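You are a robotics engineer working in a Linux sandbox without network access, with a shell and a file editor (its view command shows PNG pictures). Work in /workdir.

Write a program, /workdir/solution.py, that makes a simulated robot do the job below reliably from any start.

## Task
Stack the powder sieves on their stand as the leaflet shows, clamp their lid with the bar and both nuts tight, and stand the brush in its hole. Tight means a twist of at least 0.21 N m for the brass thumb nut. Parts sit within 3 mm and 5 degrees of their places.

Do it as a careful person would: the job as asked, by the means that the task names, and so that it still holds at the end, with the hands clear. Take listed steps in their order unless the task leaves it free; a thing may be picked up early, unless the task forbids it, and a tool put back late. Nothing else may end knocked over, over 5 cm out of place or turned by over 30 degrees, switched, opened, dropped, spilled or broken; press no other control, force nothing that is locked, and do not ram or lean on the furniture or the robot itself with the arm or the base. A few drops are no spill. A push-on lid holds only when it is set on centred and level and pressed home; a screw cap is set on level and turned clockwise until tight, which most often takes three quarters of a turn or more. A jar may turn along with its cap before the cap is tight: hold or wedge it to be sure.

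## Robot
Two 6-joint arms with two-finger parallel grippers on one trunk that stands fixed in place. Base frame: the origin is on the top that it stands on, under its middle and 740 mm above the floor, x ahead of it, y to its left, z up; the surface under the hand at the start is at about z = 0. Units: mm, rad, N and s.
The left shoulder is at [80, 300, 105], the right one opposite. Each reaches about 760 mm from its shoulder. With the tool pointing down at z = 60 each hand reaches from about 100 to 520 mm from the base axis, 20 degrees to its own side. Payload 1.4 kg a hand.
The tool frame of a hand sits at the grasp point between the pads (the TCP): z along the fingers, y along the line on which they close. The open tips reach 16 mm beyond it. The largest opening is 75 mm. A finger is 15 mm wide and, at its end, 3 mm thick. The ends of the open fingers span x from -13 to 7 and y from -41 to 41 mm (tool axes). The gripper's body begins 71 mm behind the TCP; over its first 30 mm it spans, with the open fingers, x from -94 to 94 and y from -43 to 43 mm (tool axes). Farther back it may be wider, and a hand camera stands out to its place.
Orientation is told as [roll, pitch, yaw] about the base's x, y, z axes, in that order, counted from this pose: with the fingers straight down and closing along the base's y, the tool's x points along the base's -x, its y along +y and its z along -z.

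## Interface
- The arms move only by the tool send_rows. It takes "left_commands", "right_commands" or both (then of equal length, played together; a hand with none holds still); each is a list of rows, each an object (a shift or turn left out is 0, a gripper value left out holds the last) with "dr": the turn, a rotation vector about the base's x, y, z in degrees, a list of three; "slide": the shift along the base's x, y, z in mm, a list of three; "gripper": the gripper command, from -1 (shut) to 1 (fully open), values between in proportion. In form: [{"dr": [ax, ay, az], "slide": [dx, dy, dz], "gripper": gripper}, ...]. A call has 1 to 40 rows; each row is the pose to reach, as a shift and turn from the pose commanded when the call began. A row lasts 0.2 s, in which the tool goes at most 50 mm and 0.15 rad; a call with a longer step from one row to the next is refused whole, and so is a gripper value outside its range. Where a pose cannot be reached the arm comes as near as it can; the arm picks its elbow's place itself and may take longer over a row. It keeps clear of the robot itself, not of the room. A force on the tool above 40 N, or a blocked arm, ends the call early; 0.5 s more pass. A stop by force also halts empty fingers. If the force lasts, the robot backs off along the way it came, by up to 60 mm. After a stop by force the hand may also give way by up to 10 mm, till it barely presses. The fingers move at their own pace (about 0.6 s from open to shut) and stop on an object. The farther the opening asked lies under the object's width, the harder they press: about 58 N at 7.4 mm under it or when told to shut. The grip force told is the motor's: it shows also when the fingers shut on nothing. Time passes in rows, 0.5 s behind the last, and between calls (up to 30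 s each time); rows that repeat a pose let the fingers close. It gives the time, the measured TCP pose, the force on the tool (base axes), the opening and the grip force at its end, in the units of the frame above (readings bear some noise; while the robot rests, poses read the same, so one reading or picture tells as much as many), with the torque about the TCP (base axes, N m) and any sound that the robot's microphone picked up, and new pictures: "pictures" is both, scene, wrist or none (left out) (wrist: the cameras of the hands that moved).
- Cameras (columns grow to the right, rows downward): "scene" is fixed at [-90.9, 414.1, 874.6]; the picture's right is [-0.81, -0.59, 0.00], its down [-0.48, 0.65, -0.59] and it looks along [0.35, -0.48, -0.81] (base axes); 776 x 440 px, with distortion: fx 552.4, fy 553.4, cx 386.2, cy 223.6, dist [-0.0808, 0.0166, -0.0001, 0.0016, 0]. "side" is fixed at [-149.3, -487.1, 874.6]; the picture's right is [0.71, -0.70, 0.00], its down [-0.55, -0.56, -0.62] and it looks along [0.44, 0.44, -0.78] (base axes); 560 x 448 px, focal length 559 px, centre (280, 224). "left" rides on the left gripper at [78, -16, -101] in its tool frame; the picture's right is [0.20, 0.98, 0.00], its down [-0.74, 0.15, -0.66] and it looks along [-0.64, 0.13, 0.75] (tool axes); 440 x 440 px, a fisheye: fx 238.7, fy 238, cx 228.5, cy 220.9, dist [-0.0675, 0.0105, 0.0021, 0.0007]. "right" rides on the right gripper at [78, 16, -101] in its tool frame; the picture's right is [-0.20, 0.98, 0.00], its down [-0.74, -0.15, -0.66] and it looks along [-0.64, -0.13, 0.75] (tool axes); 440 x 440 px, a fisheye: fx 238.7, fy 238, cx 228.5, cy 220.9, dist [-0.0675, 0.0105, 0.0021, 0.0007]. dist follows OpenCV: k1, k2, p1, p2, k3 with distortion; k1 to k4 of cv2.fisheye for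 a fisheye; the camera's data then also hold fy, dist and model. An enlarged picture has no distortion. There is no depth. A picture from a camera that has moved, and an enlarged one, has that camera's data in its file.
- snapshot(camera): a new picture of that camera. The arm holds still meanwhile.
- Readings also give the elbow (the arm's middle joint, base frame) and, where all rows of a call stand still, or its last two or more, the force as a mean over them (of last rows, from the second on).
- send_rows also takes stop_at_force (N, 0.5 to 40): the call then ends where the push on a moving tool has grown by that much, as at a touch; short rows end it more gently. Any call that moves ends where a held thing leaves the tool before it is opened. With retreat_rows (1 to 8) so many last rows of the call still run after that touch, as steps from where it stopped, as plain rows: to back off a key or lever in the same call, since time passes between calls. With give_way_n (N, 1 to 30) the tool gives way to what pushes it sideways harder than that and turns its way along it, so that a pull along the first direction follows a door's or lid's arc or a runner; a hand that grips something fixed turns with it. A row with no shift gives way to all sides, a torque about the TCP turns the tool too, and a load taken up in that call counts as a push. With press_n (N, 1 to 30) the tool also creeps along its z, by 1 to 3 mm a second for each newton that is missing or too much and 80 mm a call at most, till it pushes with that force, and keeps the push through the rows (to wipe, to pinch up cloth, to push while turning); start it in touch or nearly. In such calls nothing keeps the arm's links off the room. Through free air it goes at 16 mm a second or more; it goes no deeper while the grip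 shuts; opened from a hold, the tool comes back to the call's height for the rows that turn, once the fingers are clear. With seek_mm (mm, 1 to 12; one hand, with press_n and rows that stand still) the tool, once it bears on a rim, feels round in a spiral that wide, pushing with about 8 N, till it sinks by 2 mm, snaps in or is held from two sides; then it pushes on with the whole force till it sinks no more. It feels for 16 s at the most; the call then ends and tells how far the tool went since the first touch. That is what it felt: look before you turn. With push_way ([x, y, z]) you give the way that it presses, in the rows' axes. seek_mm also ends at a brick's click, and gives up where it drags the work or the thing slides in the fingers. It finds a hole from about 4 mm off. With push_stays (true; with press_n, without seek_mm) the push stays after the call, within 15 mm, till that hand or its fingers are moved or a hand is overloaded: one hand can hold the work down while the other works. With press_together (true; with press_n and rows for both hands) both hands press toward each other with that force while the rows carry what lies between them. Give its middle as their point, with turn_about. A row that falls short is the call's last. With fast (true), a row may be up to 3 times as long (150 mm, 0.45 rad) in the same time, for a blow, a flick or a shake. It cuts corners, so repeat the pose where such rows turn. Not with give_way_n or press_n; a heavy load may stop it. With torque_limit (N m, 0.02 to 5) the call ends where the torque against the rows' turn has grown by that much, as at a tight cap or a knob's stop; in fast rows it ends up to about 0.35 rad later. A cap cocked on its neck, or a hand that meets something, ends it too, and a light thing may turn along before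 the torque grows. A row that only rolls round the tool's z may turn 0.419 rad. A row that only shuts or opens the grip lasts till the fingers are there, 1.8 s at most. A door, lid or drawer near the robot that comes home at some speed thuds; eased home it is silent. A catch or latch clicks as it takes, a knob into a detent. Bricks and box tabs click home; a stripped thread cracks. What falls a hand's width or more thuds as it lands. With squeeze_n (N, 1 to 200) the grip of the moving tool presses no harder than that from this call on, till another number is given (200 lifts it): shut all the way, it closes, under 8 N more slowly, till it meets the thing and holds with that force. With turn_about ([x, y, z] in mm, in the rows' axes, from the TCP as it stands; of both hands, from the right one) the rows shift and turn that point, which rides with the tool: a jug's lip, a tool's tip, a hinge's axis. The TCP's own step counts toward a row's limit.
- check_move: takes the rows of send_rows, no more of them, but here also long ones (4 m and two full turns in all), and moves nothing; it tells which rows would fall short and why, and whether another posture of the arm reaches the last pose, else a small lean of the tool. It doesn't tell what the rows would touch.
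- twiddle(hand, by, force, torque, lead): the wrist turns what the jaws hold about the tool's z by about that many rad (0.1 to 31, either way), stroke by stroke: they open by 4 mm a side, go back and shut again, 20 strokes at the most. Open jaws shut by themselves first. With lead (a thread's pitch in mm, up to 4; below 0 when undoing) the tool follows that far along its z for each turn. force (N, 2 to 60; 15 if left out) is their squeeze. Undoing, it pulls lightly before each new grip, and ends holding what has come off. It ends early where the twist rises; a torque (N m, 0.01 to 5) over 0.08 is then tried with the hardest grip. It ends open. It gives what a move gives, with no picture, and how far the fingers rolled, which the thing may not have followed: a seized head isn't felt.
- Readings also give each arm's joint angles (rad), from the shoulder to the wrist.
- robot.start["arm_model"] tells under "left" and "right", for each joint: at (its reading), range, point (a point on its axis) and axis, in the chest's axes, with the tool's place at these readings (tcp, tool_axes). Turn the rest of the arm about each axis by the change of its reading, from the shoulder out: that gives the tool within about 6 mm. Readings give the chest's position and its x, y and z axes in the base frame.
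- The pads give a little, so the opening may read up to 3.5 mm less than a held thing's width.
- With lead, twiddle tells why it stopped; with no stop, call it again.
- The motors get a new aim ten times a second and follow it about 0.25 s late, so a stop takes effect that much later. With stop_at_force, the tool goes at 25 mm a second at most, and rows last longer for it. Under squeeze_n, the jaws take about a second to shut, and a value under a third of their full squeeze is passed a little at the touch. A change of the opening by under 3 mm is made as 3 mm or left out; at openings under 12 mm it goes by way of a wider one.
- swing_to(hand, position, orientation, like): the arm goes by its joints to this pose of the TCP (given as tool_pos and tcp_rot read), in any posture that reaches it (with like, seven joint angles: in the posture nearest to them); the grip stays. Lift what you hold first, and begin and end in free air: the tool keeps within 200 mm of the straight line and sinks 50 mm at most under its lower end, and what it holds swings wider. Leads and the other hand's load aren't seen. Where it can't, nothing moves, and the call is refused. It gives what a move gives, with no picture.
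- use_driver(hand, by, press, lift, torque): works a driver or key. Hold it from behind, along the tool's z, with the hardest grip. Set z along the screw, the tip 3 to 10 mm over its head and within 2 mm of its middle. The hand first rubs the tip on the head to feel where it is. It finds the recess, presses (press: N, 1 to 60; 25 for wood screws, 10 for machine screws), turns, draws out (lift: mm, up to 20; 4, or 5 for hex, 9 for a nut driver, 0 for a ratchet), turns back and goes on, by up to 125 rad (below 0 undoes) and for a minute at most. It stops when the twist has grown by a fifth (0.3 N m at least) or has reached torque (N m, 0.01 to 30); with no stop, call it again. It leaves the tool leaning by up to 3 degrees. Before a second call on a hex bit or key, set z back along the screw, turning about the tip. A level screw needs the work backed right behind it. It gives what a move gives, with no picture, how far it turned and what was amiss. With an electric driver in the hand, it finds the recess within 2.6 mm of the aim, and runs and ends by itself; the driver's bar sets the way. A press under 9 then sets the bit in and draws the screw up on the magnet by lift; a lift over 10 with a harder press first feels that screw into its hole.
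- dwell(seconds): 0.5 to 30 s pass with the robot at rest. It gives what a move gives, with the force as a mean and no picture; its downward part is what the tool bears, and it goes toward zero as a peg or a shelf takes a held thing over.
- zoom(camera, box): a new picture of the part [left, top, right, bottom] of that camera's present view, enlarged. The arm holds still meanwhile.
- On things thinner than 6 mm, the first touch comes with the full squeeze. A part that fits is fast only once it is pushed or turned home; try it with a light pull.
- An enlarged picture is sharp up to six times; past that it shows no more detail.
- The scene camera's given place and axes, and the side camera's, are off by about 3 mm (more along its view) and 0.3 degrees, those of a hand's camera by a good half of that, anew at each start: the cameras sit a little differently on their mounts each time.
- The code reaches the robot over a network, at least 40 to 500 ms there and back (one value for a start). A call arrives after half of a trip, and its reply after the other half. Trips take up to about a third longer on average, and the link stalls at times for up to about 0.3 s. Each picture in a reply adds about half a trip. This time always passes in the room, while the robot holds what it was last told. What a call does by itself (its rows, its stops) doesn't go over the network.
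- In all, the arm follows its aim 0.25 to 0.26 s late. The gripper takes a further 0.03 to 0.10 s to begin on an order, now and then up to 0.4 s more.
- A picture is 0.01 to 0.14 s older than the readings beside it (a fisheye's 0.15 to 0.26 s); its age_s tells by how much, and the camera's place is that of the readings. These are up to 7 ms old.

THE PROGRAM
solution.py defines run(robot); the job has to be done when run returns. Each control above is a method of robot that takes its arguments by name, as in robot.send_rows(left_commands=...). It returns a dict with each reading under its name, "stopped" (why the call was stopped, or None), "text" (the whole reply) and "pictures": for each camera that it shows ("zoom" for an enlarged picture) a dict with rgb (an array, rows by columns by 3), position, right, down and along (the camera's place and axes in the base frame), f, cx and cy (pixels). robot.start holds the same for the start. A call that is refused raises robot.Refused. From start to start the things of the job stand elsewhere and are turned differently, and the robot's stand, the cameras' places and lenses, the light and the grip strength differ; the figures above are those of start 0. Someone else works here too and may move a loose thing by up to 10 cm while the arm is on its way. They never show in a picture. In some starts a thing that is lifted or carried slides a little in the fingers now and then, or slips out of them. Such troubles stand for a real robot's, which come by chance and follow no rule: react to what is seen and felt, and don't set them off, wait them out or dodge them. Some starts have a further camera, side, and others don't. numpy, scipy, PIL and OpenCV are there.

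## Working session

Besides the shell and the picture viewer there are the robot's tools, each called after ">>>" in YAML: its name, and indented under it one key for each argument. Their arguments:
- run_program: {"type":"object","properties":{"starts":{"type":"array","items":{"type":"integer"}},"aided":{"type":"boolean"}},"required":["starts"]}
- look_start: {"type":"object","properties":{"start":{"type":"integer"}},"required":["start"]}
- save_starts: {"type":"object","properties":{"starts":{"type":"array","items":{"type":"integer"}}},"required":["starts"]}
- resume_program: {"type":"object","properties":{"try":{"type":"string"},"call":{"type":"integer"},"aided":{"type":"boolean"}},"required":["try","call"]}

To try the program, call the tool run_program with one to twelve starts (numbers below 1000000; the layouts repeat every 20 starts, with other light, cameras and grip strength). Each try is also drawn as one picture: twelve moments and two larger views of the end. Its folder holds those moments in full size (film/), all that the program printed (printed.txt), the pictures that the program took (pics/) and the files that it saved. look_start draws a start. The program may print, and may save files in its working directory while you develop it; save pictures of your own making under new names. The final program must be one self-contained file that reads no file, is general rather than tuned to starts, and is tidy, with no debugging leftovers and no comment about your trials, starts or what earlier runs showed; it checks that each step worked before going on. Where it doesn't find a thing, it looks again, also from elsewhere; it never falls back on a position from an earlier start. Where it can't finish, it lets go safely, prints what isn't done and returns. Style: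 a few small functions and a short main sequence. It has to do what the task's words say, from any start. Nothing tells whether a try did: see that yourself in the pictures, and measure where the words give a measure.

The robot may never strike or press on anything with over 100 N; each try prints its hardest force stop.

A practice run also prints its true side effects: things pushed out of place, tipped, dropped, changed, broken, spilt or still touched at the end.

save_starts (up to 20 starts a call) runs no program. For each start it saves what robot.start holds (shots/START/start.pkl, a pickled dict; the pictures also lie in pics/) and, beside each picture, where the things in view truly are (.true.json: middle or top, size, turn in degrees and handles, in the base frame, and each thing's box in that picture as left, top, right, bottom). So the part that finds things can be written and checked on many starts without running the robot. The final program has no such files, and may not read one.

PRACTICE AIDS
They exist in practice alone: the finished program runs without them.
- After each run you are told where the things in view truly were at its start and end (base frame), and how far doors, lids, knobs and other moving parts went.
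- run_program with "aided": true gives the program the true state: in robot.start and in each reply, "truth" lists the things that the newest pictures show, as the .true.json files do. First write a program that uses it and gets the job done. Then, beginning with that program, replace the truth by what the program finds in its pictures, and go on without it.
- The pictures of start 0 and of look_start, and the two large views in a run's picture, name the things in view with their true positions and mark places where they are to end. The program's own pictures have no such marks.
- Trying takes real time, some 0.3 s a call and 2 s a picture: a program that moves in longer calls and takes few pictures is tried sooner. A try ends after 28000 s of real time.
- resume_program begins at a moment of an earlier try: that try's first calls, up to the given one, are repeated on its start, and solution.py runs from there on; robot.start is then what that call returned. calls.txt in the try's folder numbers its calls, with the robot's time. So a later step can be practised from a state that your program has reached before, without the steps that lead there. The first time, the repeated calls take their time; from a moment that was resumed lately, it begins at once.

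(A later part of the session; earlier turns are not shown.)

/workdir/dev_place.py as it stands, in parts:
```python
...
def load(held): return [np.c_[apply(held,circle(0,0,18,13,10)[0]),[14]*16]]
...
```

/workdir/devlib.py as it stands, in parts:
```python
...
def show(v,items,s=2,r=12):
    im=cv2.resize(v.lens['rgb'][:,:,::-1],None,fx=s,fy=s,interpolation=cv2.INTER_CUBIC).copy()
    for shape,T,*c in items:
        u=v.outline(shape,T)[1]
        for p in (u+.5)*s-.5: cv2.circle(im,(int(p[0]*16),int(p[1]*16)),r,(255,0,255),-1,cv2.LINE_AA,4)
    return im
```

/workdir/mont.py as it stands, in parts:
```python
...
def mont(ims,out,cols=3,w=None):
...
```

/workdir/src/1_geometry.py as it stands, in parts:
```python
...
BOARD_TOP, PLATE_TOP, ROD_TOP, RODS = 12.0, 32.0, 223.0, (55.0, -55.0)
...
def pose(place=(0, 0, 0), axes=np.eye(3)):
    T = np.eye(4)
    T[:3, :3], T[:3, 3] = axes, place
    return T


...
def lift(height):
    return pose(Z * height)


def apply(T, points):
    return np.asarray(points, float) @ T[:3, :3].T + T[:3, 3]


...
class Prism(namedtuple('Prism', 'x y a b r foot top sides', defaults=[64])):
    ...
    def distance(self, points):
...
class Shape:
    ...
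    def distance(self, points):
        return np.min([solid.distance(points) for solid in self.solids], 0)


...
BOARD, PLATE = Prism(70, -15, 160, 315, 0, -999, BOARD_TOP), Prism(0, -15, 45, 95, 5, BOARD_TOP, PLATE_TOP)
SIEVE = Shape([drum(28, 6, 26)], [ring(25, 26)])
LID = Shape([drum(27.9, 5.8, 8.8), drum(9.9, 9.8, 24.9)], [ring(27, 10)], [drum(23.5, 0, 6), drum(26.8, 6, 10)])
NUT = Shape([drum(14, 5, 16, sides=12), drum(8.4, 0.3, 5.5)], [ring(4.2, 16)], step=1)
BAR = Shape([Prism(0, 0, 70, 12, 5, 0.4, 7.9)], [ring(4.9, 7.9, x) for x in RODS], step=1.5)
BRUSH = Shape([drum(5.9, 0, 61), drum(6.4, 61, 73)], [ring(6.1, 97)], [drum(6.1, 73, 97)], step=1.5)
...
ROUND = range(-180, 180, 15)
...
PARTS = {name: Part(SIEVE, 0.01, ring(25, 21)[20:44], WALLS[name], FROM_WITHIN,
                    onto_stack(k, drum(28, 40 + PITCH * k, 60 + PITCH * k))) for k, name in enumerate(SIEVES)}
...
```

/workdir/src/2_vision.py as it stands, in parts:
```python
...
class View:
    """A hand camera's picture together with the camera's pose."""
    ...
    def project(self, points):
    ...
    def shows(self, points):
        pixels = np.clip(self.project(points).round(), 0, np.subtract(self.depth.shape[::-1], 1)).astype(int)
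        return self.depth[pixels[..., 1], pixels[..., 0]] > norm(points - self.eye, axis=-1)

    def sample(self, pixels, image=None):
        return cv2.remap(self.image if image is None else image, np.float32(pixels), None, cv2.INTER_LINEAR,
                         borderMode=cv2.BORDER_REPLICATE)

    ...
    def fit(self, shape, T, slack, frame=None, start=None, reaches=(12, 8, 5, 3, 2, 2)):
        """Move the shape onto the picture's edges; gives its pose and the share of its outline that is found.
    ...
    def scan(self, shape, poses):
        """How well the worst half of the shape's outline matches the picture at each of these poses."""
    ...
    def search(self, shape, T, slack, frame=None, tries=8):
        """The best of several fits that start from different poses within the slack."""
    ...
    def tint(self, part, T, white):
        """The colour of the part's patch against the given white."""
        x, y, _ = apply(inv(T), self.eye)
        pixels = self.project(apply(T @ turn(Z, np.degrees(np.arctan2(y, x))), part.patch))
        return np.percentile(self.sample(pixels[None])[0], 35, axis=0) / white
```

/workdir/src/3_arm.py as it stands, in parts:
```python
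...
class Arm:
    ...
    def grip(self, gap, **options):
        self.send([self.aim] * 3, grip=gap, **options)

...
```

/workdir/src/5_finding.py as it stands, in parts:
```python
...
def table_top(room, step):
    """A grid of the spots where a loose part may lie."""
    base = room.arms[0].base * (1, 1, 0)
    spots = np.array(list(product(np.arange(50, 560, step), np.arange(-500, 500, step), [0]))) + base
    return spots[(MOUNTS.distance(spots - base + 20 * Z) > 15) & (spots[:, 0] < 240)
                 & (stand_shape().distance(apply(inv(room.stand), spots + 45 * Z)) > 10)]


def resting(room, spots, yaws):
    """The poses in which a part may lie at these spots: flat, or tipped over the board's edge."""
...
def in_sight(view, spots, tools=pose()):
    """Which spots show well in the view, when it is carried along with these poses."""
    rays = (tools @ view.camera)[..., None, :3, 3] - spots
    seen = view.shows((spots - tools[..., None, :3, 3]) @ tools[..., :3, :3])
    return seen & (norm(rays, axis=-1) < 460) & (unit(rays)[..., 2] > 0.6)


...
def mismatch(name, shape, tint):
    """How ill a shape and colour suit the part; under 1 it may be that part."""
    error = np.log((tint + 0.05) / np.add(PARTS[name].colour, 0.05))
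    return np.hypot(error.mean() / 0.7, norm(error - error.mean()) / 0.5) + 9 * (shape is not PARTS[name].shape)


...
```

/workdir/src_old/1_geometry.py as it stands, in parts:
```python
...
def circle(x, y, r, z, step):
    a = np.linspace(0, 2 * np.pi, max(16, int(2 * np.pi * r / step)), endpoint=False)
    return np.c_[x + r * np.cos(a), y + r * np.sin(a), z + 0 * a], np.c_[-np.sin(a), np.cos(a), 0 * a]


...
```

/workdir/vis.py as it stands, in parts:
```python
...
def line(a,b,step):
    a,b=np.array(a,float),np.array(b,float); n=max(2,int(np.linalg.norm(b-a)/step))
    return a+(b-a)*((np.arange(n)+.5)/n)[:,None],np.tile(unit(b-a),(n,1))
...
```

```bash
cd /workdir && cat src/5_finding.py v/6_handling_old.py
```

```text
# ---------------------------------------------------------------- finding

SURE = {SIEVE: 0.62, LID: 0.58, NUT: 0.55, BAR: 0.65, BRUSH: 0.42}


def sight_stand(arm, view, guesses=((0, 0, 0),), doubt=1):
    """Teach the arm its errors by a look at the stand, if that shows."""
    shape, slack = stand_shape(), np.repeat([10, 0.035], 3)
    T, share = max((view.search(shape, pose(at), doubt * slack, pose(at) @ lift(80), 2) for at in guesses),
                   key=lambda found: found[1])
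    if share > 0.35:
        T, share = arm.look(apply(T, shape.points), 10).search(shape, T, slack, T @ lift(80))
        if share > 0.5:
            arm.learn(T)


def find_stand(arm):
    """Raise the hand and look about till the stand is seen."""
    arm.follow(arm.joints([arm.beside(395, 300, 165, 0, 8), arm.beside(350, 320, 290, 0, 35)])[0])
    for place in ((240, 200, 295, -45, 36), (250, 290, 280, -60, 33), (170, 170, 300, -25, 42), (330, 300, 290, -80, 36)):
        arm.follow([arm.joints(arm.beside(*place))[0]])
        sight_stand(arm, arm.look(), list(product((-30, 30), (-90, 0, 90), [0])), 3)
        if arm.sightings:
            return
    raise Trouble('the stand is not to be seen')


def table_top(room, step):
    """A grid of the spots where a loose part may lie."""
    base = room.arms[0].base * (1, 1, 0)
    spots = np.array(list(product(np.arange(50, 560, step), np.arange(-500, 500, step), [0]))) + base
    return spots[(MOUNTS.distance(spots - base + 20 * Z) > 15) & (spots[:, 0] < 240)
                 & (stand_shape().distance(apply(inv(room.stand), spots + 45 * Z)) > 10)]


def resting(room, spots, yaws):
    """The poses in which a part may lie at these spots: flat, or tipped over the board's edge."""
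    beyond, *beside = (BOARD.distance(spots + step - 99 * Z) for step in (0, X, Y))
    hinges, edge = unit(np.c_[beyond - beside[1], beside[0] - beyond, 0 * beyond]), abs(beyond - 12) < 30
    on_plate = PLATE.distance(apply(inv(room.stand), spots + 22 * Z)) < 0
    places = [spots + np.outer(np.where(on_plate, PLATE_TOP, BOARD_TOP * (beyond < 5)), Z), *[spots[edge] + 8 * Z] * 2]
    poses = np.tile(pose(), (sum(map(len, places)), 1, 1))
    poses[:, :3, 3], poses[:, :3, :3] = np.vstack(places), rot(np.vstack([0 * hinges, 0.25 * hinges[edge], 0.47 * hinges[edge]]))
    return np.vstack([poses @ turn(Z, yaw) for yaw in yaws])


def in_sight(view, spots, tools=pose()):
    """Which spots show well in the view, when it is carried along with these poses."""
    rays = (tools @ view.camera)[..., None, :3, 3] - spots
    seen = view.shows((spots - tools[..., None, :3, 3]) @ tools[..., :3, :3])
    return seen & (norm(rays, axis=-1) < 460) & (unit(rays)[..., 2] > 0.6)


def go_and_look(room, spots, weights):
    """Bring a hand to where its camera takes in the most of these spots; gives that arm."""
    options = []
    for arm in room.arms:
        arm.drift = pose()
        tools = arm.tool(CHANCE.uniform((-1.4, -0.9, 0.5, 0.7, 0.9, -1.9), (1.4, 0.8, 2, 1.48, 2.24, 1.9), (5000, 6)))
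        x, y, z = (tools[:, :3, 3] - arm.base).T
        tools = tools[(x > 90) & (abs(y * arm.sign - 220) < 220) & (abs(z - 240) < 100) & ((tools @ arm.mount)[:, 2, 2] < -0.5)]
        cover = in_sight(View(arm.lens, arm.mount).without(*hand_parts(75)), spots, tools) @ weights
        best = np.argsort(-cover)[:60]
        options += [(cover[i], arm, tools[i]) for i in best[room.ease(arm, tools[best, None], 75) > 8]]
    for _, arm, T in sorted(options, key=lambda option: -option[0])[:20]:
        with suppress(NoWay):
            room.travel(arm, T, grip=75, room=25)
            return arm
    raise Trouble('there is no place to look from')


def mismatch(name, shape, tint):
    """How ill a shape and colour suit the part; under 1 it may be that part."""
    error = np.log((tint + 0.05) / np.add(PARTS[name].colour, 0.05))
    return np.hypot(error.mean() / 0.7, norm(error - error.mean()) / 0.5) + 9 * (shape is not PARTS[name].shape)


def candidates(room, arm, view, part):
    """Poses at which the picture seems to show a new part of this shape."""
    spots = table_top(room, 4)
    poses = resting(room, spots[in_sight(view, spots + 25 * Z)], [0] if part.grip.yaws is ROUND else range(0, 180, 10))
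    scores = view.scan(part.shape, poses)
    for _ in range(10):
        if not scores.max(initial=0) > 0.15:
            return
        T = poses[scores.argmax()]
        scores[norm(poses[:, :3, 3] - T[:3, 3], axis=1) < 22] = 0
        T, share = view.fit(part.shape, T, (5, 5, 5, 0.06, 0.06, 2 * part.spin), reaches=(4, 3, 2, 2))
        if share > 0.35 and min(mismatch(name, part.shape, view.tint(part, T, arm.white)) for name in room.loose) < 1.3:
            yield T


def pick_out(room, arm, view):
    """Name the new parts that show in the view, each after a closer look."""
    board = table_top(room, 15) + BOARD_TOP * Z
    board = board[(BOARD.distance(board - 99 * Z) < -15) & view.shows(board)]
    if len(board) > 40:
        arm.white = np.percentile(view.sample(view.project(board)[None])[0], 60, axis=0)
    found = [(T, PARTS[name].shape, room.tints[name]) for name, T in room.things.items()]
    for part in {PARTS[name].shape: PARTS[name] for name in room.loose if name not in room.things}.values():
        for T in candidates(room, arm, view, part):
            if all(shape.distance(apply(inv(other) @ T, part.shape.points.mean(0))) > 8 for other, shape, _ in found):
                close = arm.look(apply(T, part.shape.points), 14)
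                T, share = close.search(part.shape, T, (5, 5, 5, 0.06, 0.06, part.spin), tries=4)
                if share > SURE[part.shape]:
                    found.append((T, part.shape, close.tint(part, T, arm.white)))
    costs = np.reshape([[mismatch(name, *look) for name in room.loose] for _, *look in found], (-1, len(room.loose)))
    pairs = [(room.loose[j], found[i]) for i, j in zip(*linear_sum_assignment(np.minimum(costs, 1))) if costs[i, j] < 1]
    room.things, room.tints = ({name: entry[k] for name, entry in pairs} for k in (0, 2))


def find(room, near=None):
    """Look over the table, first near the given place, till all loose parts are found."""
    spots = table_top(room, 30) + 25 * Z
    weights = np.ones(len(spots)) if near is None else 0.02 + np.exp(-(norm((spots - near)[:, :2], axis=1) / 130) ** 2)
    for _ in range(30):
        if len(room.things) == len(room.loose):
            return
        arm = go_and_look(room, spots, weights)
        view = arm.look()
        if near is None and view.shows(stand_shape().points).mean() > 0.7:
            sight_stand(arm, view)
            view = arm.look()
        pick_out(room, arm, view)
        weights[in_sight(view, spots)] *= 0.15
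    raise Trouble('not found: ' + ', '.join(name for name in room.loose if name not in room.things))


# ---------------------------------------------------------------- taking and placing

Plan = namedtuple('Plan', 'arm lean take_yaw put_yaw')


def grasp(kind, yaw, lean):
    """The tool's pose in the frame of a part that it holds."""
    return hand_pose((0, 0, kind.height), yaw, lean) @ pose(-np.array(kind.point))


def plan(room, name, goal, way, yaws):
    """An arm and grasp that suit both the part's place and these offsets from its goal, if there are any."""
    kind, start, options = PARTS[name], room.things[name], []
    gap = max(kind.free, 36)
    for arm, lean in product(room.arms, kind.leans):
        grasps, ends = (np.array([grasp(kind, yaw, lean) for yaw in among]) for among in (kind.yaws, yaws))
        put = room.ease(arm, np.stack([goal @ pose(offset) @ ends for offset in way], 1), gap, skip=[name])
        if put.max() > 0:
            take = room.ease(arm, np.stack([start @ lift(h) @ grasps for h in (0, 45)], 1), gap, skip=[name])
            options += [(min(take[i], put.max(), 14) + 0.05 * (min(take[i], 40) + min(put.max(), 40)),
                         Plan(arm, lean, kind.yaws[i], yaws[put.argmax()])) for i in np.argsort(-take)[:3]]
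    for merit, option in sorted(options, key=lambda option: -option[0])[:8]:
        poses = [start @ lift(h) @ grasp(kind, option.take_yaw, option.lean) for h in (45, 0)]
        if merit > 8 and option.arm.can_reach(*option.arm.joints(poses)[0]):
            return option


def see(arm, shape, T, slack, frame=None, hidden=()):
    """The pose of a shape that is expected near T, from an enlarged picture."""
    view = arm.look(apply(T, shape.points), 6 + 2 * max(slack)).without(*hidden)
    T, share = view.search(shape, T, slack, frame)
    if share < 0.3:
        raise Trouble('a part is not where it was expected')
    return T


def see_load(arm):
    """Measure how the held part sits in the fingers."""
    T = arm.tool() @ arm.held
    arm.held = inv(arm.tool()) @ see(arm, arm.load.shape, T, (3, 1, 3, 0.02, 0.08, arm.load.spin),
                                     T @ lift(arm.load.height))


def see_stand(room, arm):
    """Correct the arm's idea of where it is by a look at the stand."""
    loads = [apply(a.tool() @ a.held, a.load.shape.points) for a in room.arms if a.load]
    seen = see(arm, stand_shape(*room.stack), room.stand, (6, 6, 6, 0.015, 0.015, 0.025), room.stand @ lift(120), loads)
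    arm.drift = room.stand @ inv(seen) @ arm.drift


def take(room, name, arm, lean, yaw):
    """Close in on the part under the camera's eye, grip it and lift it."""
    kind = PARTS[name]
    T = seen = room.things[name] @ turn(Z, yaw)
    hand = grasp(kind, 0, lean)
    room.travel(arm, T @ lift(45) @ hand, grip=kind.free)
    for height, slack in ((45, 8), (22, 3)):
        arm.settle(T @ lift(height) @ hand, 1)
        seen = see(arm, kind.shape, seen, (slack, slack, slack, 0.04, 0.04, max(kind.spin, 0.05)))
        T = turned_like(seen, T) if kind.yaws is ROUND else seen
    arm.settle(T @ lift(20) @ hand, 0.7)
    arm.settle(T @ hand, 1, 8)
    arm.grip(kind.hold)
    if not kind.gaps[0] < arm.gap < kind.gaps[1]:
        raise Trouble('the grip missed')
    del room.things[name]
    arm.load, arm.held = kind, inv(hand)
    arm.glide(lift(40) @ arm.tool(), 15)
    see_load(arm)


def turned_like(T, other):
    """T, turned about its own axis to match the other pose."""
    return T @ moved(difference(inv(T) @ other, pose()) * (0, 0, 0, 0, 0, 1))


def watch(room, arm, point, others):
    """Bring the other hand to where its camera sees the point from aside, clear of these tool poses."""
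    eye, across = arm.other, unit((point - (arm.tool() @ arm.mount)[:3, 3])[:2])
    poses = np.array([hand_pose(point, yaw, lean) @ pose(far * np.array([0.41, 0, -0.91]) - eye.mount[:3, 3])
                      for yaw, lean, far in product(ROUND, (25, 35, 45), (190, 240, 290, 350))])
    rays = point - (poses @ eye.mount)[:, :3, 3]
    merit = abs(unit(rays[:, :2]) @ (across[1], -across[0])) * 200 - norm(rays, axis=1) * 0.25
    eye.drift = pose()
    merit[room.ease(eye, poses[:, None], eye.gap, others=arm.joints(others)[0]) < 18] = -np.inf
    for i in np.argsort(-merit)[:6]:
        if merit[i] > -np.inf and eye.can_reach(eye.joints(poses[i])[0]):
            return room.travel(eye, poses[i])
    raise Trouble('the other hand finds no place to look from')


def cross_check(room, arm, keys):
    """Where the held part is over the stand. Each camera is trusted across its line of sight alone."""
    see_load(arm)
    for eye in (arm, arm.other):
        see_stand(room, eye)
    T = arm.tool() @ arm.held
    aside = see(arm.other, arm.load.shape, T, (3, 3, 3, 0.02, 0.02, 0.03))
    rows, errors = [0.05 * X, 0.05 * Y, 5 * Z], [0, 0, 0]
    for (eye, seen), key in product(((arm, T), (arm.other, aside)), keys):
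        across = unit(np.cross(Z, apply(T, key) - (eye.tool() @ eye.mount)[:3, 3]))
        rows.append([*across[:2], np.cross(T[:3, :3] @ key, across)[2]])
        errors.append(across @ (apply(seen, key) - apply(T, key)))
    x, y, spin = np.linalg.lstsq(rows, errors, rcond=None)[0]
    fused = pose(T[:3, 3] + (x, y, (aside - T)[2, 3] / 2), rot(spin * Z) @ T[:3, :3])
    arm.drift = fused @ inv(T) @ arm.drift
    return fused


def line_up(room, arm, goal, heights, keys=((0, 0, 0),)):
    """Bring the held part step by step down to just over its goal, till both cameras agree that it is in line."""
    for height in [*heights, *heights[-1:] * 4]:
        arm.settle(arm.carrying(goal @ lift(height)), 0.4, 6)
        miss = apply(inv(goal) @ cross_check(room, arm, keys), keys) - keys
        if height == heights[-1] and norm(miss[:, :2], axis=1).max() < 0.7:
            return
```

```bash
cd /workdir && cat dev_common.py dev_exp.py devlib.py t15.py t13.py truthlib.py mont.py; cat dev_job.py dev_exp_lidbar.py
```

```text
# ======== dev
import pickle, os, traceback
np.set_printoptions(precision=2,suppress=True,linewidth=170)
OUT=open('log.txt','w')
def log(*a): print(*a,file=OUT,flush=True)
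def vec(T): return np.r_[T[:3,3],np.degrees(rotvec(T[:3,:3]))]
VIEWS=[]; G={}
def keep(v,tag,items=()):
    im=v.lens['rgb'][:,:,::-1].copy()
    im[v.depth<9e3]=im[v.depth<9e3]*.8+(30,0,0)
    for shape,T in items:
        for p in v.outline(shape,T)[1]: cv2.circle(im,(int(p[0]*16),int(p[1]*16)),10,(255,0,255),-1,cv2.LINE_AA,4)
    n=len(VIEWS); VIEWS.append(tag); cv2.imwrite('o%03d_%s.jpg'%(n,tag),im)
    pickle.dump((tag,v.lens,v.camera,[i[1] for i in items],v.depth.astype(np.float16)),open('o%03d_%s.pkl'%(n,tag),'wb')); return n
NAMES={'steel sieve pan':'pan','sieve lid':'lid','clamp bar':'bar','sieve brush':'brush','brass thumb nut':'nut','sieve stand':'stand'}
def short(t): return NAMES.get(t['name'],t['name'].split()[0] if 'powder' in t['name'] else None)
def true_things(tr,S):
    out={}
    for t in tr:
        n=short(t)
        if n in(None,'stand'): continue
        if n=='nut': n='first nut' if 'first nut' not in out else 'second nut'
        c=np.array(t['centre'])-S; R=np.eye(3)
        if t['tilt'] and n!='brush':
            d=c[:2]-(70,-15); e=abs(d)-(160,315); k=int(e[1]>e[0]); w=np.zeros(3); w[k]=np.sign(d[k])
            R=rot(np.cross(Z,w)*np.radians(t['tilt']))
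        if n=='bar': R=rot(Z*np.radians(t['yaw']))
        out[n]=pose(c,R)@lift(-t['size'][2]/2)
    return out
def truly(*names):
    r=G['robot'].snapshot(camera='scene')
    return [(short(t),*(np.array(t['centre'])-G['S']-(0,0,t['size'][2]/2)).tolist(),t['tilt'],t['yaw']) for t in r.get('truth',[]) if short(t) in names]
def note(a): return [l for l in a.reply['text'].split('\n') if not l.startswith(('left','right','chest','clock'))]
_send=Arm.send
def _logged(self,*a,**k):
    try: return _send(self,*a,**k)
    finally:
        if note(self): log('  NOTE',self.side,note(self))
Arm.send=_logged
def tagof(shape): return {id(SIEVE):'sieve',id(LID):'lid',id(NUT):'nut',id(BAR):'bar',id(BRUSH):'brush'}.get(id(shape),'stand')
def see(arm, shape, T, slack, frame=None, hidden=()):
    view = arm.look(apply(T, shape.points), 6 + 2 * max(slack)).without(*hidden)
    T2, share = view.search(shape, T, slack, frame); n=keep(view,arm.side[0]+tagof(shape),[(shape,T2)]); F=T if frame is None else frame
    log('   see',n,arm.side,tagof(shape),vec(inv(F)@T2@inv(T)@F),'%.2f'%share)
    if share < 0.3: raise Trouble('a part is not where it was expected')
    return T2
_cc=cross_check
def cross_check(room,arm,keys):
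    T=_cc(room,arm,keys); log('  fused',vec(inv(room.stand)@T),truly(tagof(arm.load.shape)) if G.get('truth') else ''); return T
def save(room,tag):
    ds=[{k:v for k,v in a.__dict__.items() if k not in('robot','other','load')} for a in room.arms]
    for d,a in zip(ds,room.arms): d['loadname']=next((n for n,k in PARTS.items() if k is a.load),None)
    pickle.dump((G['S'],ds,{k:([tuple(p) for p in v] if k=='stack' else v) for k,v in room.__dict__.items() if k!='arms'}),open('state_%s.pkl'%tag,'wb')); log('SAVED',tag,G['robot'].dwell(seconds=.5)['clock'])
def restore(robot,path):
    G['S'],ds,rd=pickle.load(open('/workdir/runs/'+path,'rb')); G['robot']=robot; room=Room.__new__(Room); room.arms=[]
    for d in ds:
        a=Arm.__new__(Arm); a.drift=pose(); a.held=pose(); a.__dict__.update(d); a.robot=robot; a.load=PARTS.get(d.get('loadname')); room.arms.append(a)
    room.arms[0].other,room.arms[1].other=room.arms[1],room.arms[0]
    room.__dict__.update(rd if 'things' in rd else dict(things={{'nut1':'first nut','nut2':'second nut'}.get(n,n):T for n,T in rd.items() if n in('bar','nut1','nut2','brush')},stand=pose(),stack=[]))
    room.stack=[Prism(*p) for p in room.stack]
    return room

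import time
DATA=[]
_learn=Arm.learn
def learn(self,T):
    _learn(self,T); log('learn',self.side,vec(T),'off',np.degrees(self.offsets),self.base+G['S'])
Arm.learn=learn
def pick_out(room,arm,view,names):
    log('view',arm.side,vec(arm.reading)[:3],'t %.0f cpu %.0f'%(arm.reply['clock'],time.process_time())); DATA.append(('wide',arm.side,view.lens,view.camera,view.depth.astype(np.float16),arm.tool()))
    for n,T in G['things'].items():
        c=apply(T,(0,0,13))
        if in_sight(view,c) and view.shows(apply(T,PARTS[n].shape.points)).mean()>.85 and G.get(n,0)<2:
            z=arm.look(apply(T,PARTS[n].shape.points),18); DATA.append((n,arm.side,z.lens,z.camera,z.depth.astype(np.float16),arm.tool())); room.things[n]=T; G[n]=G.get(n,0)+1
def run(robot):
    tr=robot.start['truth']; G['S']=S=np.array([t['centre'] for t in tr if t['name']=='sieve stand'][0])*[1,1,0]+[0,15,0]; G['robot']=robot
    G['things']=true_things(tr,S); log(list(G['things']), time.ctime())
    room=Room(robot)
    try:
        for a in room.arms: find_stand(a)
        find(room,list(G['things']))
    finally:
        pickle.dump((S,G['things'],DATA),open('data.pkl','wb')); log('end',time.ctime())
import pickle,sys,glob,json
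exec(''.join(open(f).read() for f in sorted(glob.glob('/workdir/src/*.py'))))
from mont import mont
np.set_printoptions(precision=2,suppress=True,linewidth=170)
def show(v,items,s=2,r=12):
    im=cv2.resize(v.lens['rgb'][:,:,::-1],None,fx=s,fy=s,interpolation=cv2.INTER_CUBIC).copy()
    for shape,T,*c in items:
        u=v.outline(shape,T)[1]
        for p in (u+.5)*s-.5: cv2.circle(im,(int(p[0]*16),int(p[1]*16)),r,(255,0,255),-1,cv2.LINE_AA,4)
    return im
from devlib import *
import sys,time
def view(d):
    v=View(d[2],d[3]); v.depth=d[4].astype(np.float32); return v
class A: pass
NM={SIEVE:'sieve',LID:'lid',NUT:'nut',BAR:'bar',BRUSH:'brush'}
for f in sys.argv[1:]:
    S,things,DATA=pickle.load(open(f+'/data.pkl','rb'))
    things={{'first nut':'left nut','second nut':'right nut'}.get(n,n):T for n,T in things.items()}
    room=A(); a=A(); a.base=-S; room.arms=[a]; room.stand=pose(); room.loose=list(PARTS); a.white=np.array([205,190,165])
    for k,d in enumerate(DATA):
        if d[0]!='wide': continue
        v=view(d); t0=time.time()
        board = table_top(room, 15) + BOARD_TOP * Z
        board = board[(BOARD.distance(board - 99 * Z) < -15) & v.shows(board)]
        if len(board) > 40: a.white = np.percentile(v.sample(v.project(board)[None])[0], 60, axis=0)
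        vis=[n for n,T in things.items() if in_sight(v,T[None,:3,3]+13*Z)[0]]; got=[]; false=[]
        for n in('pan','lid','left nut','bar','brush'):
            for T in candidates(room,a,v,PARTS[n]):
                m=min(things,key=lambda m:norm((things[m]-T)[:3,3])); dd=norm((things[m]-T)[:3,3])
                if PARTS[m].shape is PARTS[n].shape and dd<18: got.append(m)
                else: false.append(NM[PARTS[n].shape]+('@'+m if dd<40 else ''))
        print(f[-6:],k,'got',len(got),'missed',[n for n in vis if n not in got],'false',false,'%.1fs'%(time.time()-t0))
from devlib import *
import sys
def view(d):
    v=View(d[2],d[3]); v.depth=d[4].astype(np.float32); return v
bs=np.array([(x,y,12) for x in range(-75,220,15) for y in range(-315,290,15)],float)
out={}
for f in sys.argv[1:]:
    S,things,DATA=pickle.load(open(f+'/data.pkl','rb')); white={}; ws=[]
    for d in DATA:
        v=view(d)
        if d[0]=='wide':
            p=bs[v.shows(bs)&(stand_shape().distance(bs+Z*10)>15)]
            if len(p)>30:
                c=v.sample(v.project(p)[None])[0]; white[d[1]]=np.percentile(c,60,axis=0); ws.append((d[1][0],len(p),white[d[1]].round().tolist()))
            continue
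        n=d[0]; k=PARTS[n]; T,s=v.search(k.shape,things[n],(6,6,6,.05,.05,max(k.spin,.05)))
        def col(P,vis=True):
            P=np.array(P); e=apply(inv(T),v.eye); ok=v.shows(apply(T,P))
            if not ok.any(): return np.zeros((1,3))
            return v.sample(v.project(apply(T,P[ok]))[None])[0]/white[d[1]]
        e=unit(apply(inv(T),v.eye)*(1,1,0)); txt=''
        if n in SIEVES:
            rim=col(ring(26.5,26)); P=ring(25,21); wall=col(P[unit(P*(1,1,0))@e<-.3])
            txt='rim %s wall %s wall25 %.2f wall75 %.2f'%(np.median(rim,0),np.median(wall,0),*np.percentile(wall.mean(1),[25,75]))
        if n=='lid': txt='knob %s plate %s'%(np.median(col(ring(6,25)),0),np.median(col(ring(22,9.6)),0))
        if 'nut' in n: txt='top %s'%np.median(col(ring(9,16)),0)
        if n=='bar': txt='top %s'%np.median(col([(x,0,8) for x in range(-40,41,5)]),0)
        if n=='brush': txt='handle %s'%np.median(col([5.4*e+Z*z for z in range(30,58,2)]),0)
        out.setdefault(n.split()[-1],[]).append('%s %s share %.2f d %s tilt %.0f/%.0f %s'%(f[-6:],d[1][0],s,(T-things[n])[:3,3].round(),tilt(T),tilt(things[n]),txt))
    print(ws)
for n in out:
    print(n); print('\n'.join(out[n]))
import json,glob
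def truth(i):
    d={}
    for f in sorted(glob.glob(f'/workdir/shots/{i}/pics/*.true.json')):
        for t in json.load(open(f))['things']:
            d[(t['name'],tuple(t['centre']) if 'centre' in t else None)]=t
    return list(d.values())
import sys,cv2,numpy as np
def mont(ims,out,cols=3,w=None):
    ims=[cv2.imread(i) if isinstance(i,str) else i for i in ims]
    if w: ims=[cv2.resize(i,(w,int(i.shape[0]*w/i.shape[1])),interpolation=cv2.INTER_AREA if w<i.shape[1] else cv2.INTER_CUBIC) for i in ims]
    H=max(i.shape[0] for i in ims);W=max(i.shape[1] for i in ims)
    rows=(len(ims)+cols-1)//cols
    M=np.zeros((rows*H,cols*W,3),np.uint8)
    for k,i in enumerate(ims):
        M[k//cols*H:k//cols*H+i.shape[0],k%cols*W:k%cols*W+i.shape[1]]=i
    cv2.imwrite(out,M)
if __name__=='__main__':
    mont(sys.argv[4:],sys.argv[1],int(sys.argv[2]),int(sys.argv[3]) or None)

from collections import namedtuple
Kind = namedtuple('Kind', 'shape height point free hold gaps leans yaws')
ROUND = range(-180, 180, 15)
KINDS = {'sieve': Kind(SIEVE, 26, (-3, 0, 1.5), 24, 75, (30, 40), (5, 12, 20, 28, 35), ROUND),
         'lid': Kind(LID, 21, (0, 0, 10), 42, 0, (16, 23), (5, 15, 25, 30, 35, 40), ROUND),
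         'bar': Kind(BAR, 5, (0, 0, 10), 46, 0, (20, 26), (20, 30, 35, 40, 45), (-90, 90)),
         'nut': Kind(NUT, 12, (0, 0, 10), 50, 0, (24, 30), (5, 15, 25, 30, 35, 40), ROUND),
         'brush': Kind(BRUSH, 52, (0, 0, 9), 36, 0, (7, 14), (45, 52, 60), ROUND)}
def kind_of(name): return KINDS.get(name.rstrip('12'), KINDS['sieve'])
def grasp(kind, yaw, lean): return hand_pose((0, 0, kind.height), yaw, lean) @ pose(-np.array(kind.point))
def load_of(kind, held): return [np.pad(apply(held, kind.shape.points[::4]), ((0, 0), (0, 1)))]

def ease(room, arm, name, poses, gap):
    """How easily the hand takes each row of these poses: its least room and joint margin."""
    q, margin = arm.joints(poses)
    merit = margin.min(1) * 120
    good = merit > 0
    if good.any():
        merit[good] = np.minimum(merit[good], room.clearance(arm, q[good], gap, skip=[name]).min(1) + 5)
    return merit

def plan(room, arms, name, start, goal, way, yaws=None):
    kind, options = kind_of(name), []
    for arm, lean in product(arms, kind.leans):
        grasps = np.array([grasp(kind, yaw, lean) for yaw in kind.yaws])
        ends = grasps if yaws is None else np.array([grasp(kind, yaw, lean) for yaw in yaws])
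        put = ease(room, arm, name, np.array([pose(off) @ goal @ ends for off in way]).swapaxes(0, 1), kind.free if kind.hold == 0 else 36)
        if put.max() > 0:
            take = ease(room, arm, name, np.array([start @ lift(h) @ grasps for h in (0, 45)]).swapaxes(0, 1), max(kind.free, 36))
            for i in np.argsort(-take)[:3]:
                worst = min(take[i], put.max())
                options.append((min(worst, 14) + 0.05 * (min(take[i], 40) + min(put.max(), 40)), arm, grasps[i], (yaws or kind.yaws)[put.argmax()], lean, kind.yaws[i], take[i], put.max()))
    for merit, arm, *rest in sorted(options, key=lambda o: -o[0])[:8]:
        if merit > 9 and arm.can_reach(*arm.joints([start @ lift(45) @ rest[0], start @ rest[0]])[0]):
            log('plan', name, '%.1f' % merit, arm.side, rest[1:]); return arm, *rest[:2]

def sight(room, arm, hide=(), T=pose(), slack=(8, 8, 8, .03, .03, .03)):
    shape = room.things['stand'][0]
    z = arm.look(apply(T, STAND_BOX)).without(*hide); T, s2 = z.search(shape, T, slack, T @ lift(120)); keep(z, 'stand', [(shape, T)])
    log('  stand', arm.side, vec(T @ lift(223)), '%.2f' % s2)
    if s2 < .4: raise Trouble('stand not seen')
    return T

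def see(arm, name, T, margin, slack, frame=None):
    shape = kind_of(name).shape
    z = arm.look(shape.box(T, margin)); T2, s = z.search(shape, T, slack, frame); keep(z, name, [(shape, T2)])
    log('  see', name, vec(inv(T) @ T2), '%.2f' % s, 'at', T2[:3, 3]); return T2

def in_hand(arm, name, held):
    return inv(arm.tool()) @ see(arm, name, arm.tool() @ held, 6, (3, 1, 3, .02, .08, .02), arm.tool())

def take(room, arm, name, rel):
    kind = kind_of(name); P = room.things[name][1]
    room.travel(arm, arm.joints(P @ lift(45) @ rel)[0], grip=kind.free)
    for h,w in ((45,8), (22,3)):
        arm.settle(P @ lift(h) @ rel, 1.0); P = see(arm, name, P, 2*w+4, (w, w, w, .03, .03, .05))
    arm.settle(P @ lift(20) @ rel, .7); arm.settle(P @ rel, 1.0, step=8); arm.grip(kind.hold); log('  gap', arm.gap)
    arm.follow(arm.straight(lift(40) @ arm.tool()), 15); del room.things[name]
    return in_hand(arm, name, inv(rel))

def hand_for(held, T, yaw):
    up = held[:3, 2]; A = hand_pose((0, 0, 0), yaw, np.degrees(np.arctan2(-up[0], -up[2])))
    return T @ pose(-(A @ held)[:3, 3]) @ A
def cloud(arm, name, held): return [apply(arm.tool() @ held, kind_of(name).shape.points)]
def park(room, a): room.travel(a, base_q(a, (300, 380, 280), 10, 35))
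def side_look(room, arms, a, name, held):
    b = arms[a is arms[0]]
    T = pose(a.base) @ hand_pose((270, 120 * a.sign, 225), -50 * a.sign, 35)
    room.travel(a, a.joints(T)[0], load_of(kind_of(name), held))
    room.travel(b, base_q(b, (270, 150, 200), -55, 38)); keep(b.look(kind_of(name).shape.box(a.tool() @ held, 25)), 'side'); park(room, b)
def run(robot):
    S,arms,room=restore(robot,'011_start2/state_black.pkl'); room.things['stand']=(stand_shape(180),pose())
    room.things['lid']=(LID,pose((-101,-343,2))@pose(axes=rot(np.radians([14.8,-10.4,0]))))
    name='lid'; goal=lift(174); way=[(-70,0,14),(0,0,14),(0,0,0)]; kind=kind_of(name)
    p=plan(room,arms,name,room.things[name][1],goal,way)
    if p is None:
        spot=pose((-55,-150,12)); a,rel,yaw=plan(room,arms,name,room.things[name][1],spot,[(0,0,40),(0,0,0)])
        held=take(room,a,name,rel); room.travel(a,a.joints(hand_for(held,lift(40)@spot,yaw))[0],load_of(kind,held))
        r=a.follow(a.straight(hand_for(held,lift(-12)@spot,yaw)),3,stop_at_force=8); log('touch',r,(a.tool()@held)[:3,3],a.force,truly(robot,'lid')); room.things[name]=(LID,a.tool()@held)
        a.grip(kind.free); a.follow(a.straight(lift(40)@a.tool())); park(room,a)
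        p=plan(room,arms,name,room.things[name][1],goal,way)
    a,rel,yaw=p; held=take(room,a,name,rel); side_look(room,arms,a,name,held)
    room.travel(a,a.joints(hand_for(held,pose(way[0])@goal,yaw))[0],load_of(kind,held))
    for off in way[:2]:
        St=sight(room,a,cloud(a,name,held)); a.settle(hand_for(held,St@pose(off)@goal,yaw),.7,step=10)
    St=sight(room,a,cloud(a,name,held)); held=inv(a.tool())@see(a,name,a.tool()@held,6,(4,.05))
    a.settle(hand_for(held,St@lift(9)@goal,yaw),.4,step=6)
    a.follow(a.straight(hand_for(held,St@lift(-1)@goal,yaw)),2); log(' down',vec(inv(St@goal)@a.tool()@held),a.force,truly(robot,'lid'))
    a.grip(kind.free); a.follow(a.straight(lift(14)@a.tool()),8); a.follow(a.straight(pose((-60,0,0))@a.tool()),15); room.things[name]=(LID,goal); log(truly(robot,'lid'))
    park(room,a); save(S,arms,room,name,robot)
    name='bar'; goal=lift(200); way=[(0,0,32),(0,0,0)]; kind=kind_of(name)
    a,rel,yaw=plan(room,arms,name,room.things[name][1],goal,way); held=take(room,a,name,rel)
    def bar_hand(T):
        return max((T@turn(Z,k)@inv(held) for k in (0,180)),key=lambda H:(H[:3,:3]*hand_pose((0,0,0),yaw,35)[:3,:3]).sum())
    room.travel(a,a.joints(bar_hand(lift(38)@goal))[0],load_of(kind,held))
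    for h in (32,27):
        St=sight(room,a,cloud(a,name,held)); held=inv(a.tool())@see(a,name,a.tool()@held,6,(4,.05)); a.settle(bar_hand(St@lift(h)@goal),.4,step=6)
    keep(a.look(BAR.box(a.tool()@held,10)),'hover',[(STAND,St)])
    for h in (18,10,-1):
        r=a.follow(a.straight(bar_hand(St@lift(h)@goal)),2,stop_at_force=10); log(' down',r,vec(inv(St@goal)@a.tool()@held),a.force,truly(robot,'bar'),truly(robot,'stand'))
    a.grip(kind.free); a.follow(a.straight(lift(25)@a.tool()),8); room.things[name]=(BAR,goal); log(truly(robot,'bar'))
    keep(a.look(BAR.box(a.tool()@held,30)),'after'); park(room,a); save(S,arms,room,name,robot)
```

View /workdir/start0/pics/000_scene.png

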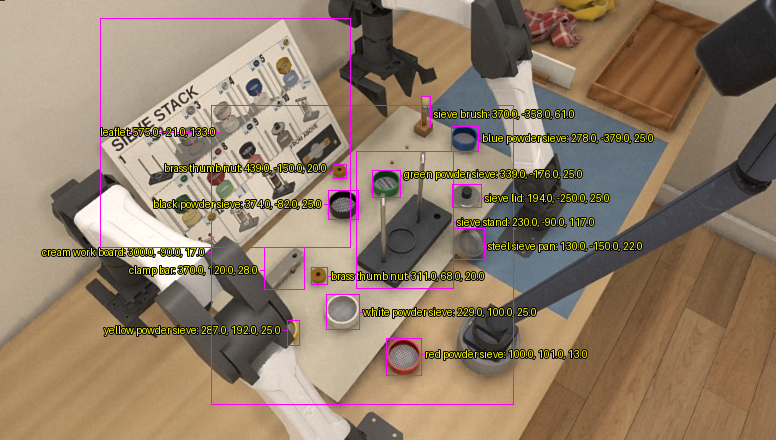

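```bash
cd /workdir && cat > t16.py <<'EOF'
from devlib import *
import sys,time
def view(d):
    v=View(d[2],d[3]); v.depth=d[4].astype(np.float32); return v
class A: pass
NM={SIEVE:'sieve',LID:'lid',NUT:'nut',BAR:'bar',BRUSH:'brush'}
rows=[]
for f in sys.argv[1:]:
    S,things,DATA=pickle.load(open(f+'/data.pkl','rb'))
    things={{'first nut':'left nut','second nut':'right nut'}.get(n,n):T for n,T in things.items()}
    room=A(); a=A(); a.base=-S; room.arms=[a]; room.stand=pose(); room.loose=list(PARTS); a.white=np.array([205,190,165])
    for k,d in enumerate(DATA):
        if d[0]!='wide': continue
        v=view(d); t0=time.time()
        board = table_top(room, 15) + BOARD_TOP * Z
        board = board[(BOARD.distance(board - 99 * Z) < -15) & v.shows(board)]
        if len(board) > 40: a.white = np.percentile(v.sample(v.project(board)[None])[0], 60, axis=0)
        for n in('pan','lid','left nut','bar','brush'):
            part=PARTS[n]; spots = table_top(room, 4)
            poses = resting(room, spots[in_sight(v, spots + 25 * Z)], [0] if part.grip.yaws is ROUND else range(0, 180, 10))
            scores = v.scan(part.shape, poses)
            for rank in range(10):
                if not scores.max(initial=0) > 0.1: break
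                T = poses[scores.argmax()]; sc=scores.max()
                scores[norm(poses[:, :3, 3] - T[:3, 3], axis=1) < 22] = 0
                T, share = v.fit(part.shape, T, (5, 5, 5, 0.06, 0.06, 2 * part.spin), reaches=(4, 3, 2, 2))
                mm=min(mismatch(name, part.shape, v.tint(part, T, a.white)) for name in room.loose)
                m=min(things,key=lambda m:norm((things[m]-T)[:3,3])); dd=norm((things[m]-T)[:3,3])
                ok=PARTS[m].shape is part.shape and dd<18
                rows.append((f[-6:],k,NM[part.shape],rank,sc,share,mm,ok,m if dd<45 else '',dd,v.shows(apply(T,part.shape.points)).mean(),T))
pickle.dump(rows,open('v/cand_%s.pkl'%sys.argv[1][-1],'wb'))
EOF
(python3 t16.py runs/027_start0 runs/027_start4 & python3 t16.py runs/027_start6 runs/027_start8; wait); cat > t17.py <<'EOF'
import pickle,numpy as np
rows=pickle.load(open('v/cand_0.pkl','rb'))+pickle.load(open('v/cand_6.pkl','rb'))
import cv2
ims=[]
for s in('sieve','lid','nut','bar','brush'):
    im=np.full((400,400,3),255,np.uint8)
    for k in range(11): cv2.line(im,(k*40,0),(k*40,400),(220,220,220)); cv2.line(im,(0,k*40),(400,k*40),(220,220,220))
    for r in rows:
        if r[2]!=s: continue
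        c=(0,160,0) if r[7] else ((255,0,0) if r[8] else (0,0,255))
        cv2.circle(im,(int(r[4]*400),400-int(r[5]*400)),3,c,-1 if r[6]<1.3 else 1)
    cv2.putText(im,s,(300,390),0,.7,(0,0,0)); ims.append(im)
from mont import mont
mont(ims,'v/a.png',3)
EOF
python3 t17.py
```

```text
(no output)
```

View /workdir/v/a.png

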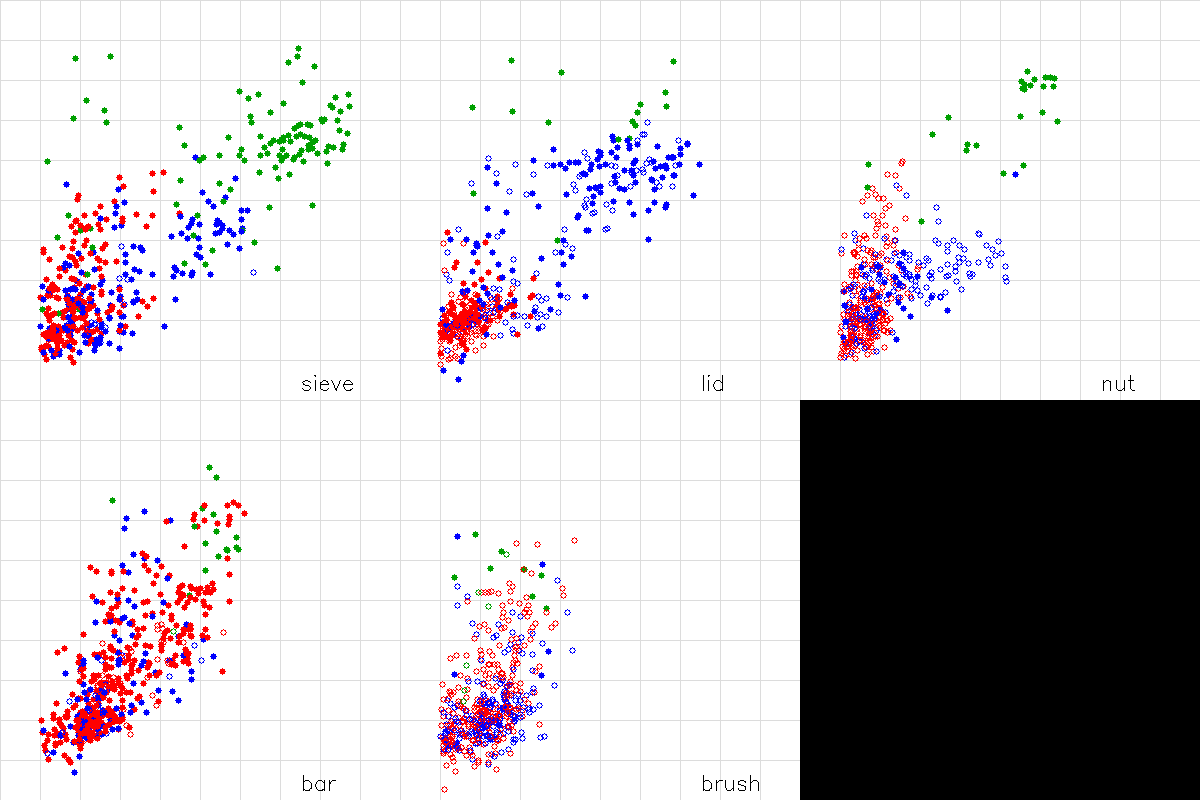

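```bash
cd /workdir && sed -i 's/\[ring(4.9, 7.9, x) for x in RODS\], step=1.5)/[ring(4.9, 7.9, x) for x in RODS] * 4, step=1.5)/' src/1_geometry.py && sed -i 's/poses = resting(room, spots\[in_sight(v, spots + 25 \* Z)\], \[0\] if part.grip.yaws is ROUND else range(0, 180, 10))/poses = resting(room, spots[in_sight(v, spots + 25 * Z)], [0] if part.grip.yaws is ROUND else range(0, 180, 10))@lift(8*(n=="bar"))/' t16.py && (python3 t16.py runs/027_start0 runs/027_start4 & python3 t16.py runs/027_start6 runs/027_start8; wait); python3 t17.py
cat > t18.py <<'EOF'
from devlib import *
import sys
def view(d):
    v=View(d[2],d[3]); v.depth=d[4].astype(np.float32); return v
NM={SIEVE:'sieve',LID:'lid',NUT:'nut',BAR:'bar',BRUSH:'brush'}
out={}
for f in sys.argv[1:]:
    S,things,DATA=pickle.load(open(f+'/data.pkl','rb'))
    for d in DATA:
        if d[0]=='wide': continue
        v=view(d); n=d[0]; k=PARTS[n if 'nut' not in n else 'left nut']
        T,s=v.search(k.shape,things[n],(6,6,6,.05,.05,max(k.spin,.05))); out.setdefault((NM[k.shape],NM[k.shape]),[]).append(s)
        if k.shape is SIEVE: out.setdefault(('lid','on sieve'),[]).append(max(v.search(LID,pose(T[:3,3]+(T[:3,3]+Z*26-v.eye)*h/(v.eye[2]-T[2,3]-26),T[:3,:3])@lift(16-h*0),(5,5,5,.06,.06,.01),tries=2)[1] for h in (0,16)))
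        if k.shape is LID: out.setdefault(('sieve','on lid'),[]).append(v.search(SIEVE,T@lift(-10),(5,5,5,.06,.06,.01),tries=4)[1])
for k in out: print(k,np.sort(out[k]))
EOF
python3 t18.py runs/027_start*
```

```text
('sieve', 'sieve') [0.53 0.6  0.64 0.66 0.69 0.72 0.74 0.75 0.75 0.76 0.76 0.77 0.77 0.77 0.77 0.77 0.78 0.78 0.78 0.78 0.79 0.79 0.79 0.8  0.8  0.8  0.8  0.81 0.81 0.82 0.82 0.82 0.84
 0.84 0.84 0.84 0.85 0.85 0.85 0.85 0.85 0.85 0.86 0.86 0.87 0.87 0.87 0.89 0.89 0.89 0.91]
('lid', 'on sieve') [0.37 0.39 0.39 0.4  0.4  0.41 0.41 0.42 0.42 0.43 0.44 0.44 0.44 0.44 0.45 0.45 0.45 0.45 0.45 0.45 0.45 0.45 0.45 0.46 0.47 0.47 0.47 0.47 0.48 0.48 0.48 0.48 0.48
 0.49 0.49 0.49 0.5  0.5  0.5  0.5  0.51 0.51 0.52 0.52 0.52 0.53 0.53 0.55 0.57 0.57 0.59]
('bar', 'bar') [0.78 0.82 0.85 0.86 0.86 0.87 0.87 0.88]
('nut', 'nut') [0.31 0.58 0.68 0.73 0.73 0.75 0.76 0.76 0.76 0.76 0.77 0.78 0.79 0.79 0.81 0.82]
('brush', 'brush') [0.53 0.55 0.58 0.59 0.6  0.6  0.62]
('lid', 'lid') [0.7  0.71 0.74 0.76 0.77 0.78 0.81]
('sieve', 'on lid') [0.34 0.38 0.4  0.42 0.43 0.44 0.55]
```

View /workdir/v/a.png

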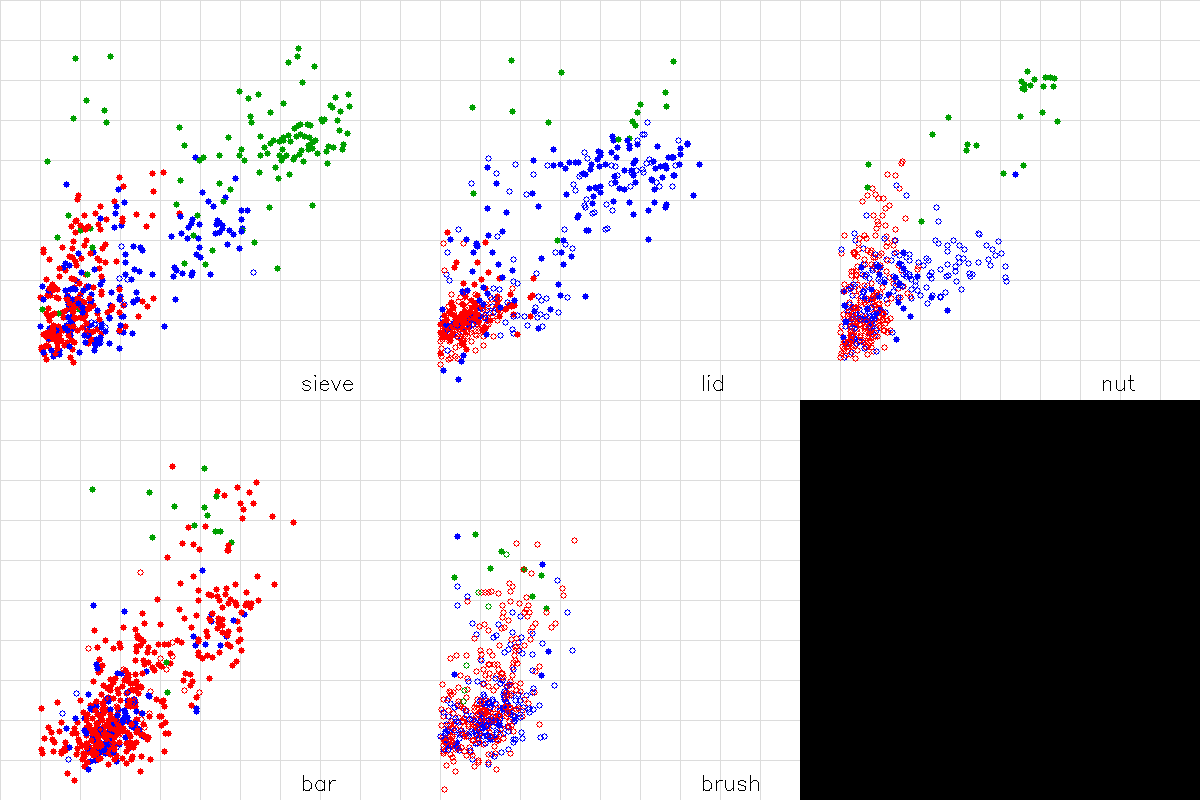

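```bash
cd /workdir && cat > t19.py <<'EOF'
from devlib import *
rows=pickle.load(open('v/cand_0.pkl','rb'))+pickle.load(open('v/cand_6.pkl','rb'))
def view(d):
    v=View(d[2],d[3]); v.depth=d[4].astype(np.float32); return v
ims=[];D={}
for r in sorted([r for r in rows if r[2]=='bar' and not r[7]],key=lambda r:-r[5])[:12]:
    if r[0] not in D: D[r[0]]=pickle.load(open('runs/027_'+r[0]+'/data.pkl','rb'))
    v=view(D[r[0]][2][r[1]]); im=show(v,[(BAR,r[-1])],1,8); cv2.putText(im,'%.2f vis %.2f'%(r[5],r[10]),(5,20),0,.6,(0,0,255),2); ims.append(im); print(r[0],r[1],r[-1][:3,3])
mont(ims,'v/m.jpg',4)
EOF
python3 t19.py
```

```text
start0 30 [221.97 194.48  13.92]
start0 17 [221.99 203.45  16.74]
start4 14 [ 217.74 -185.2    18.9 ]
start4 14 [ 217.5  -159.5    19.45]
start6 3 [ 224.89 -100.78   11.92]
start4 14 [ 217.34 -135.86   19.71]
start8 27 [ 224.98 -131.18   18.11]
start8 4 [222.85 124.47  17.98]
start4 14 [217.27 -94.85  20.57]
start4 5 [222.26  82.05  19.04]
start8 4 [223.   153.56  18.25]
start4 5 [226.38 104.92  16.75]
```

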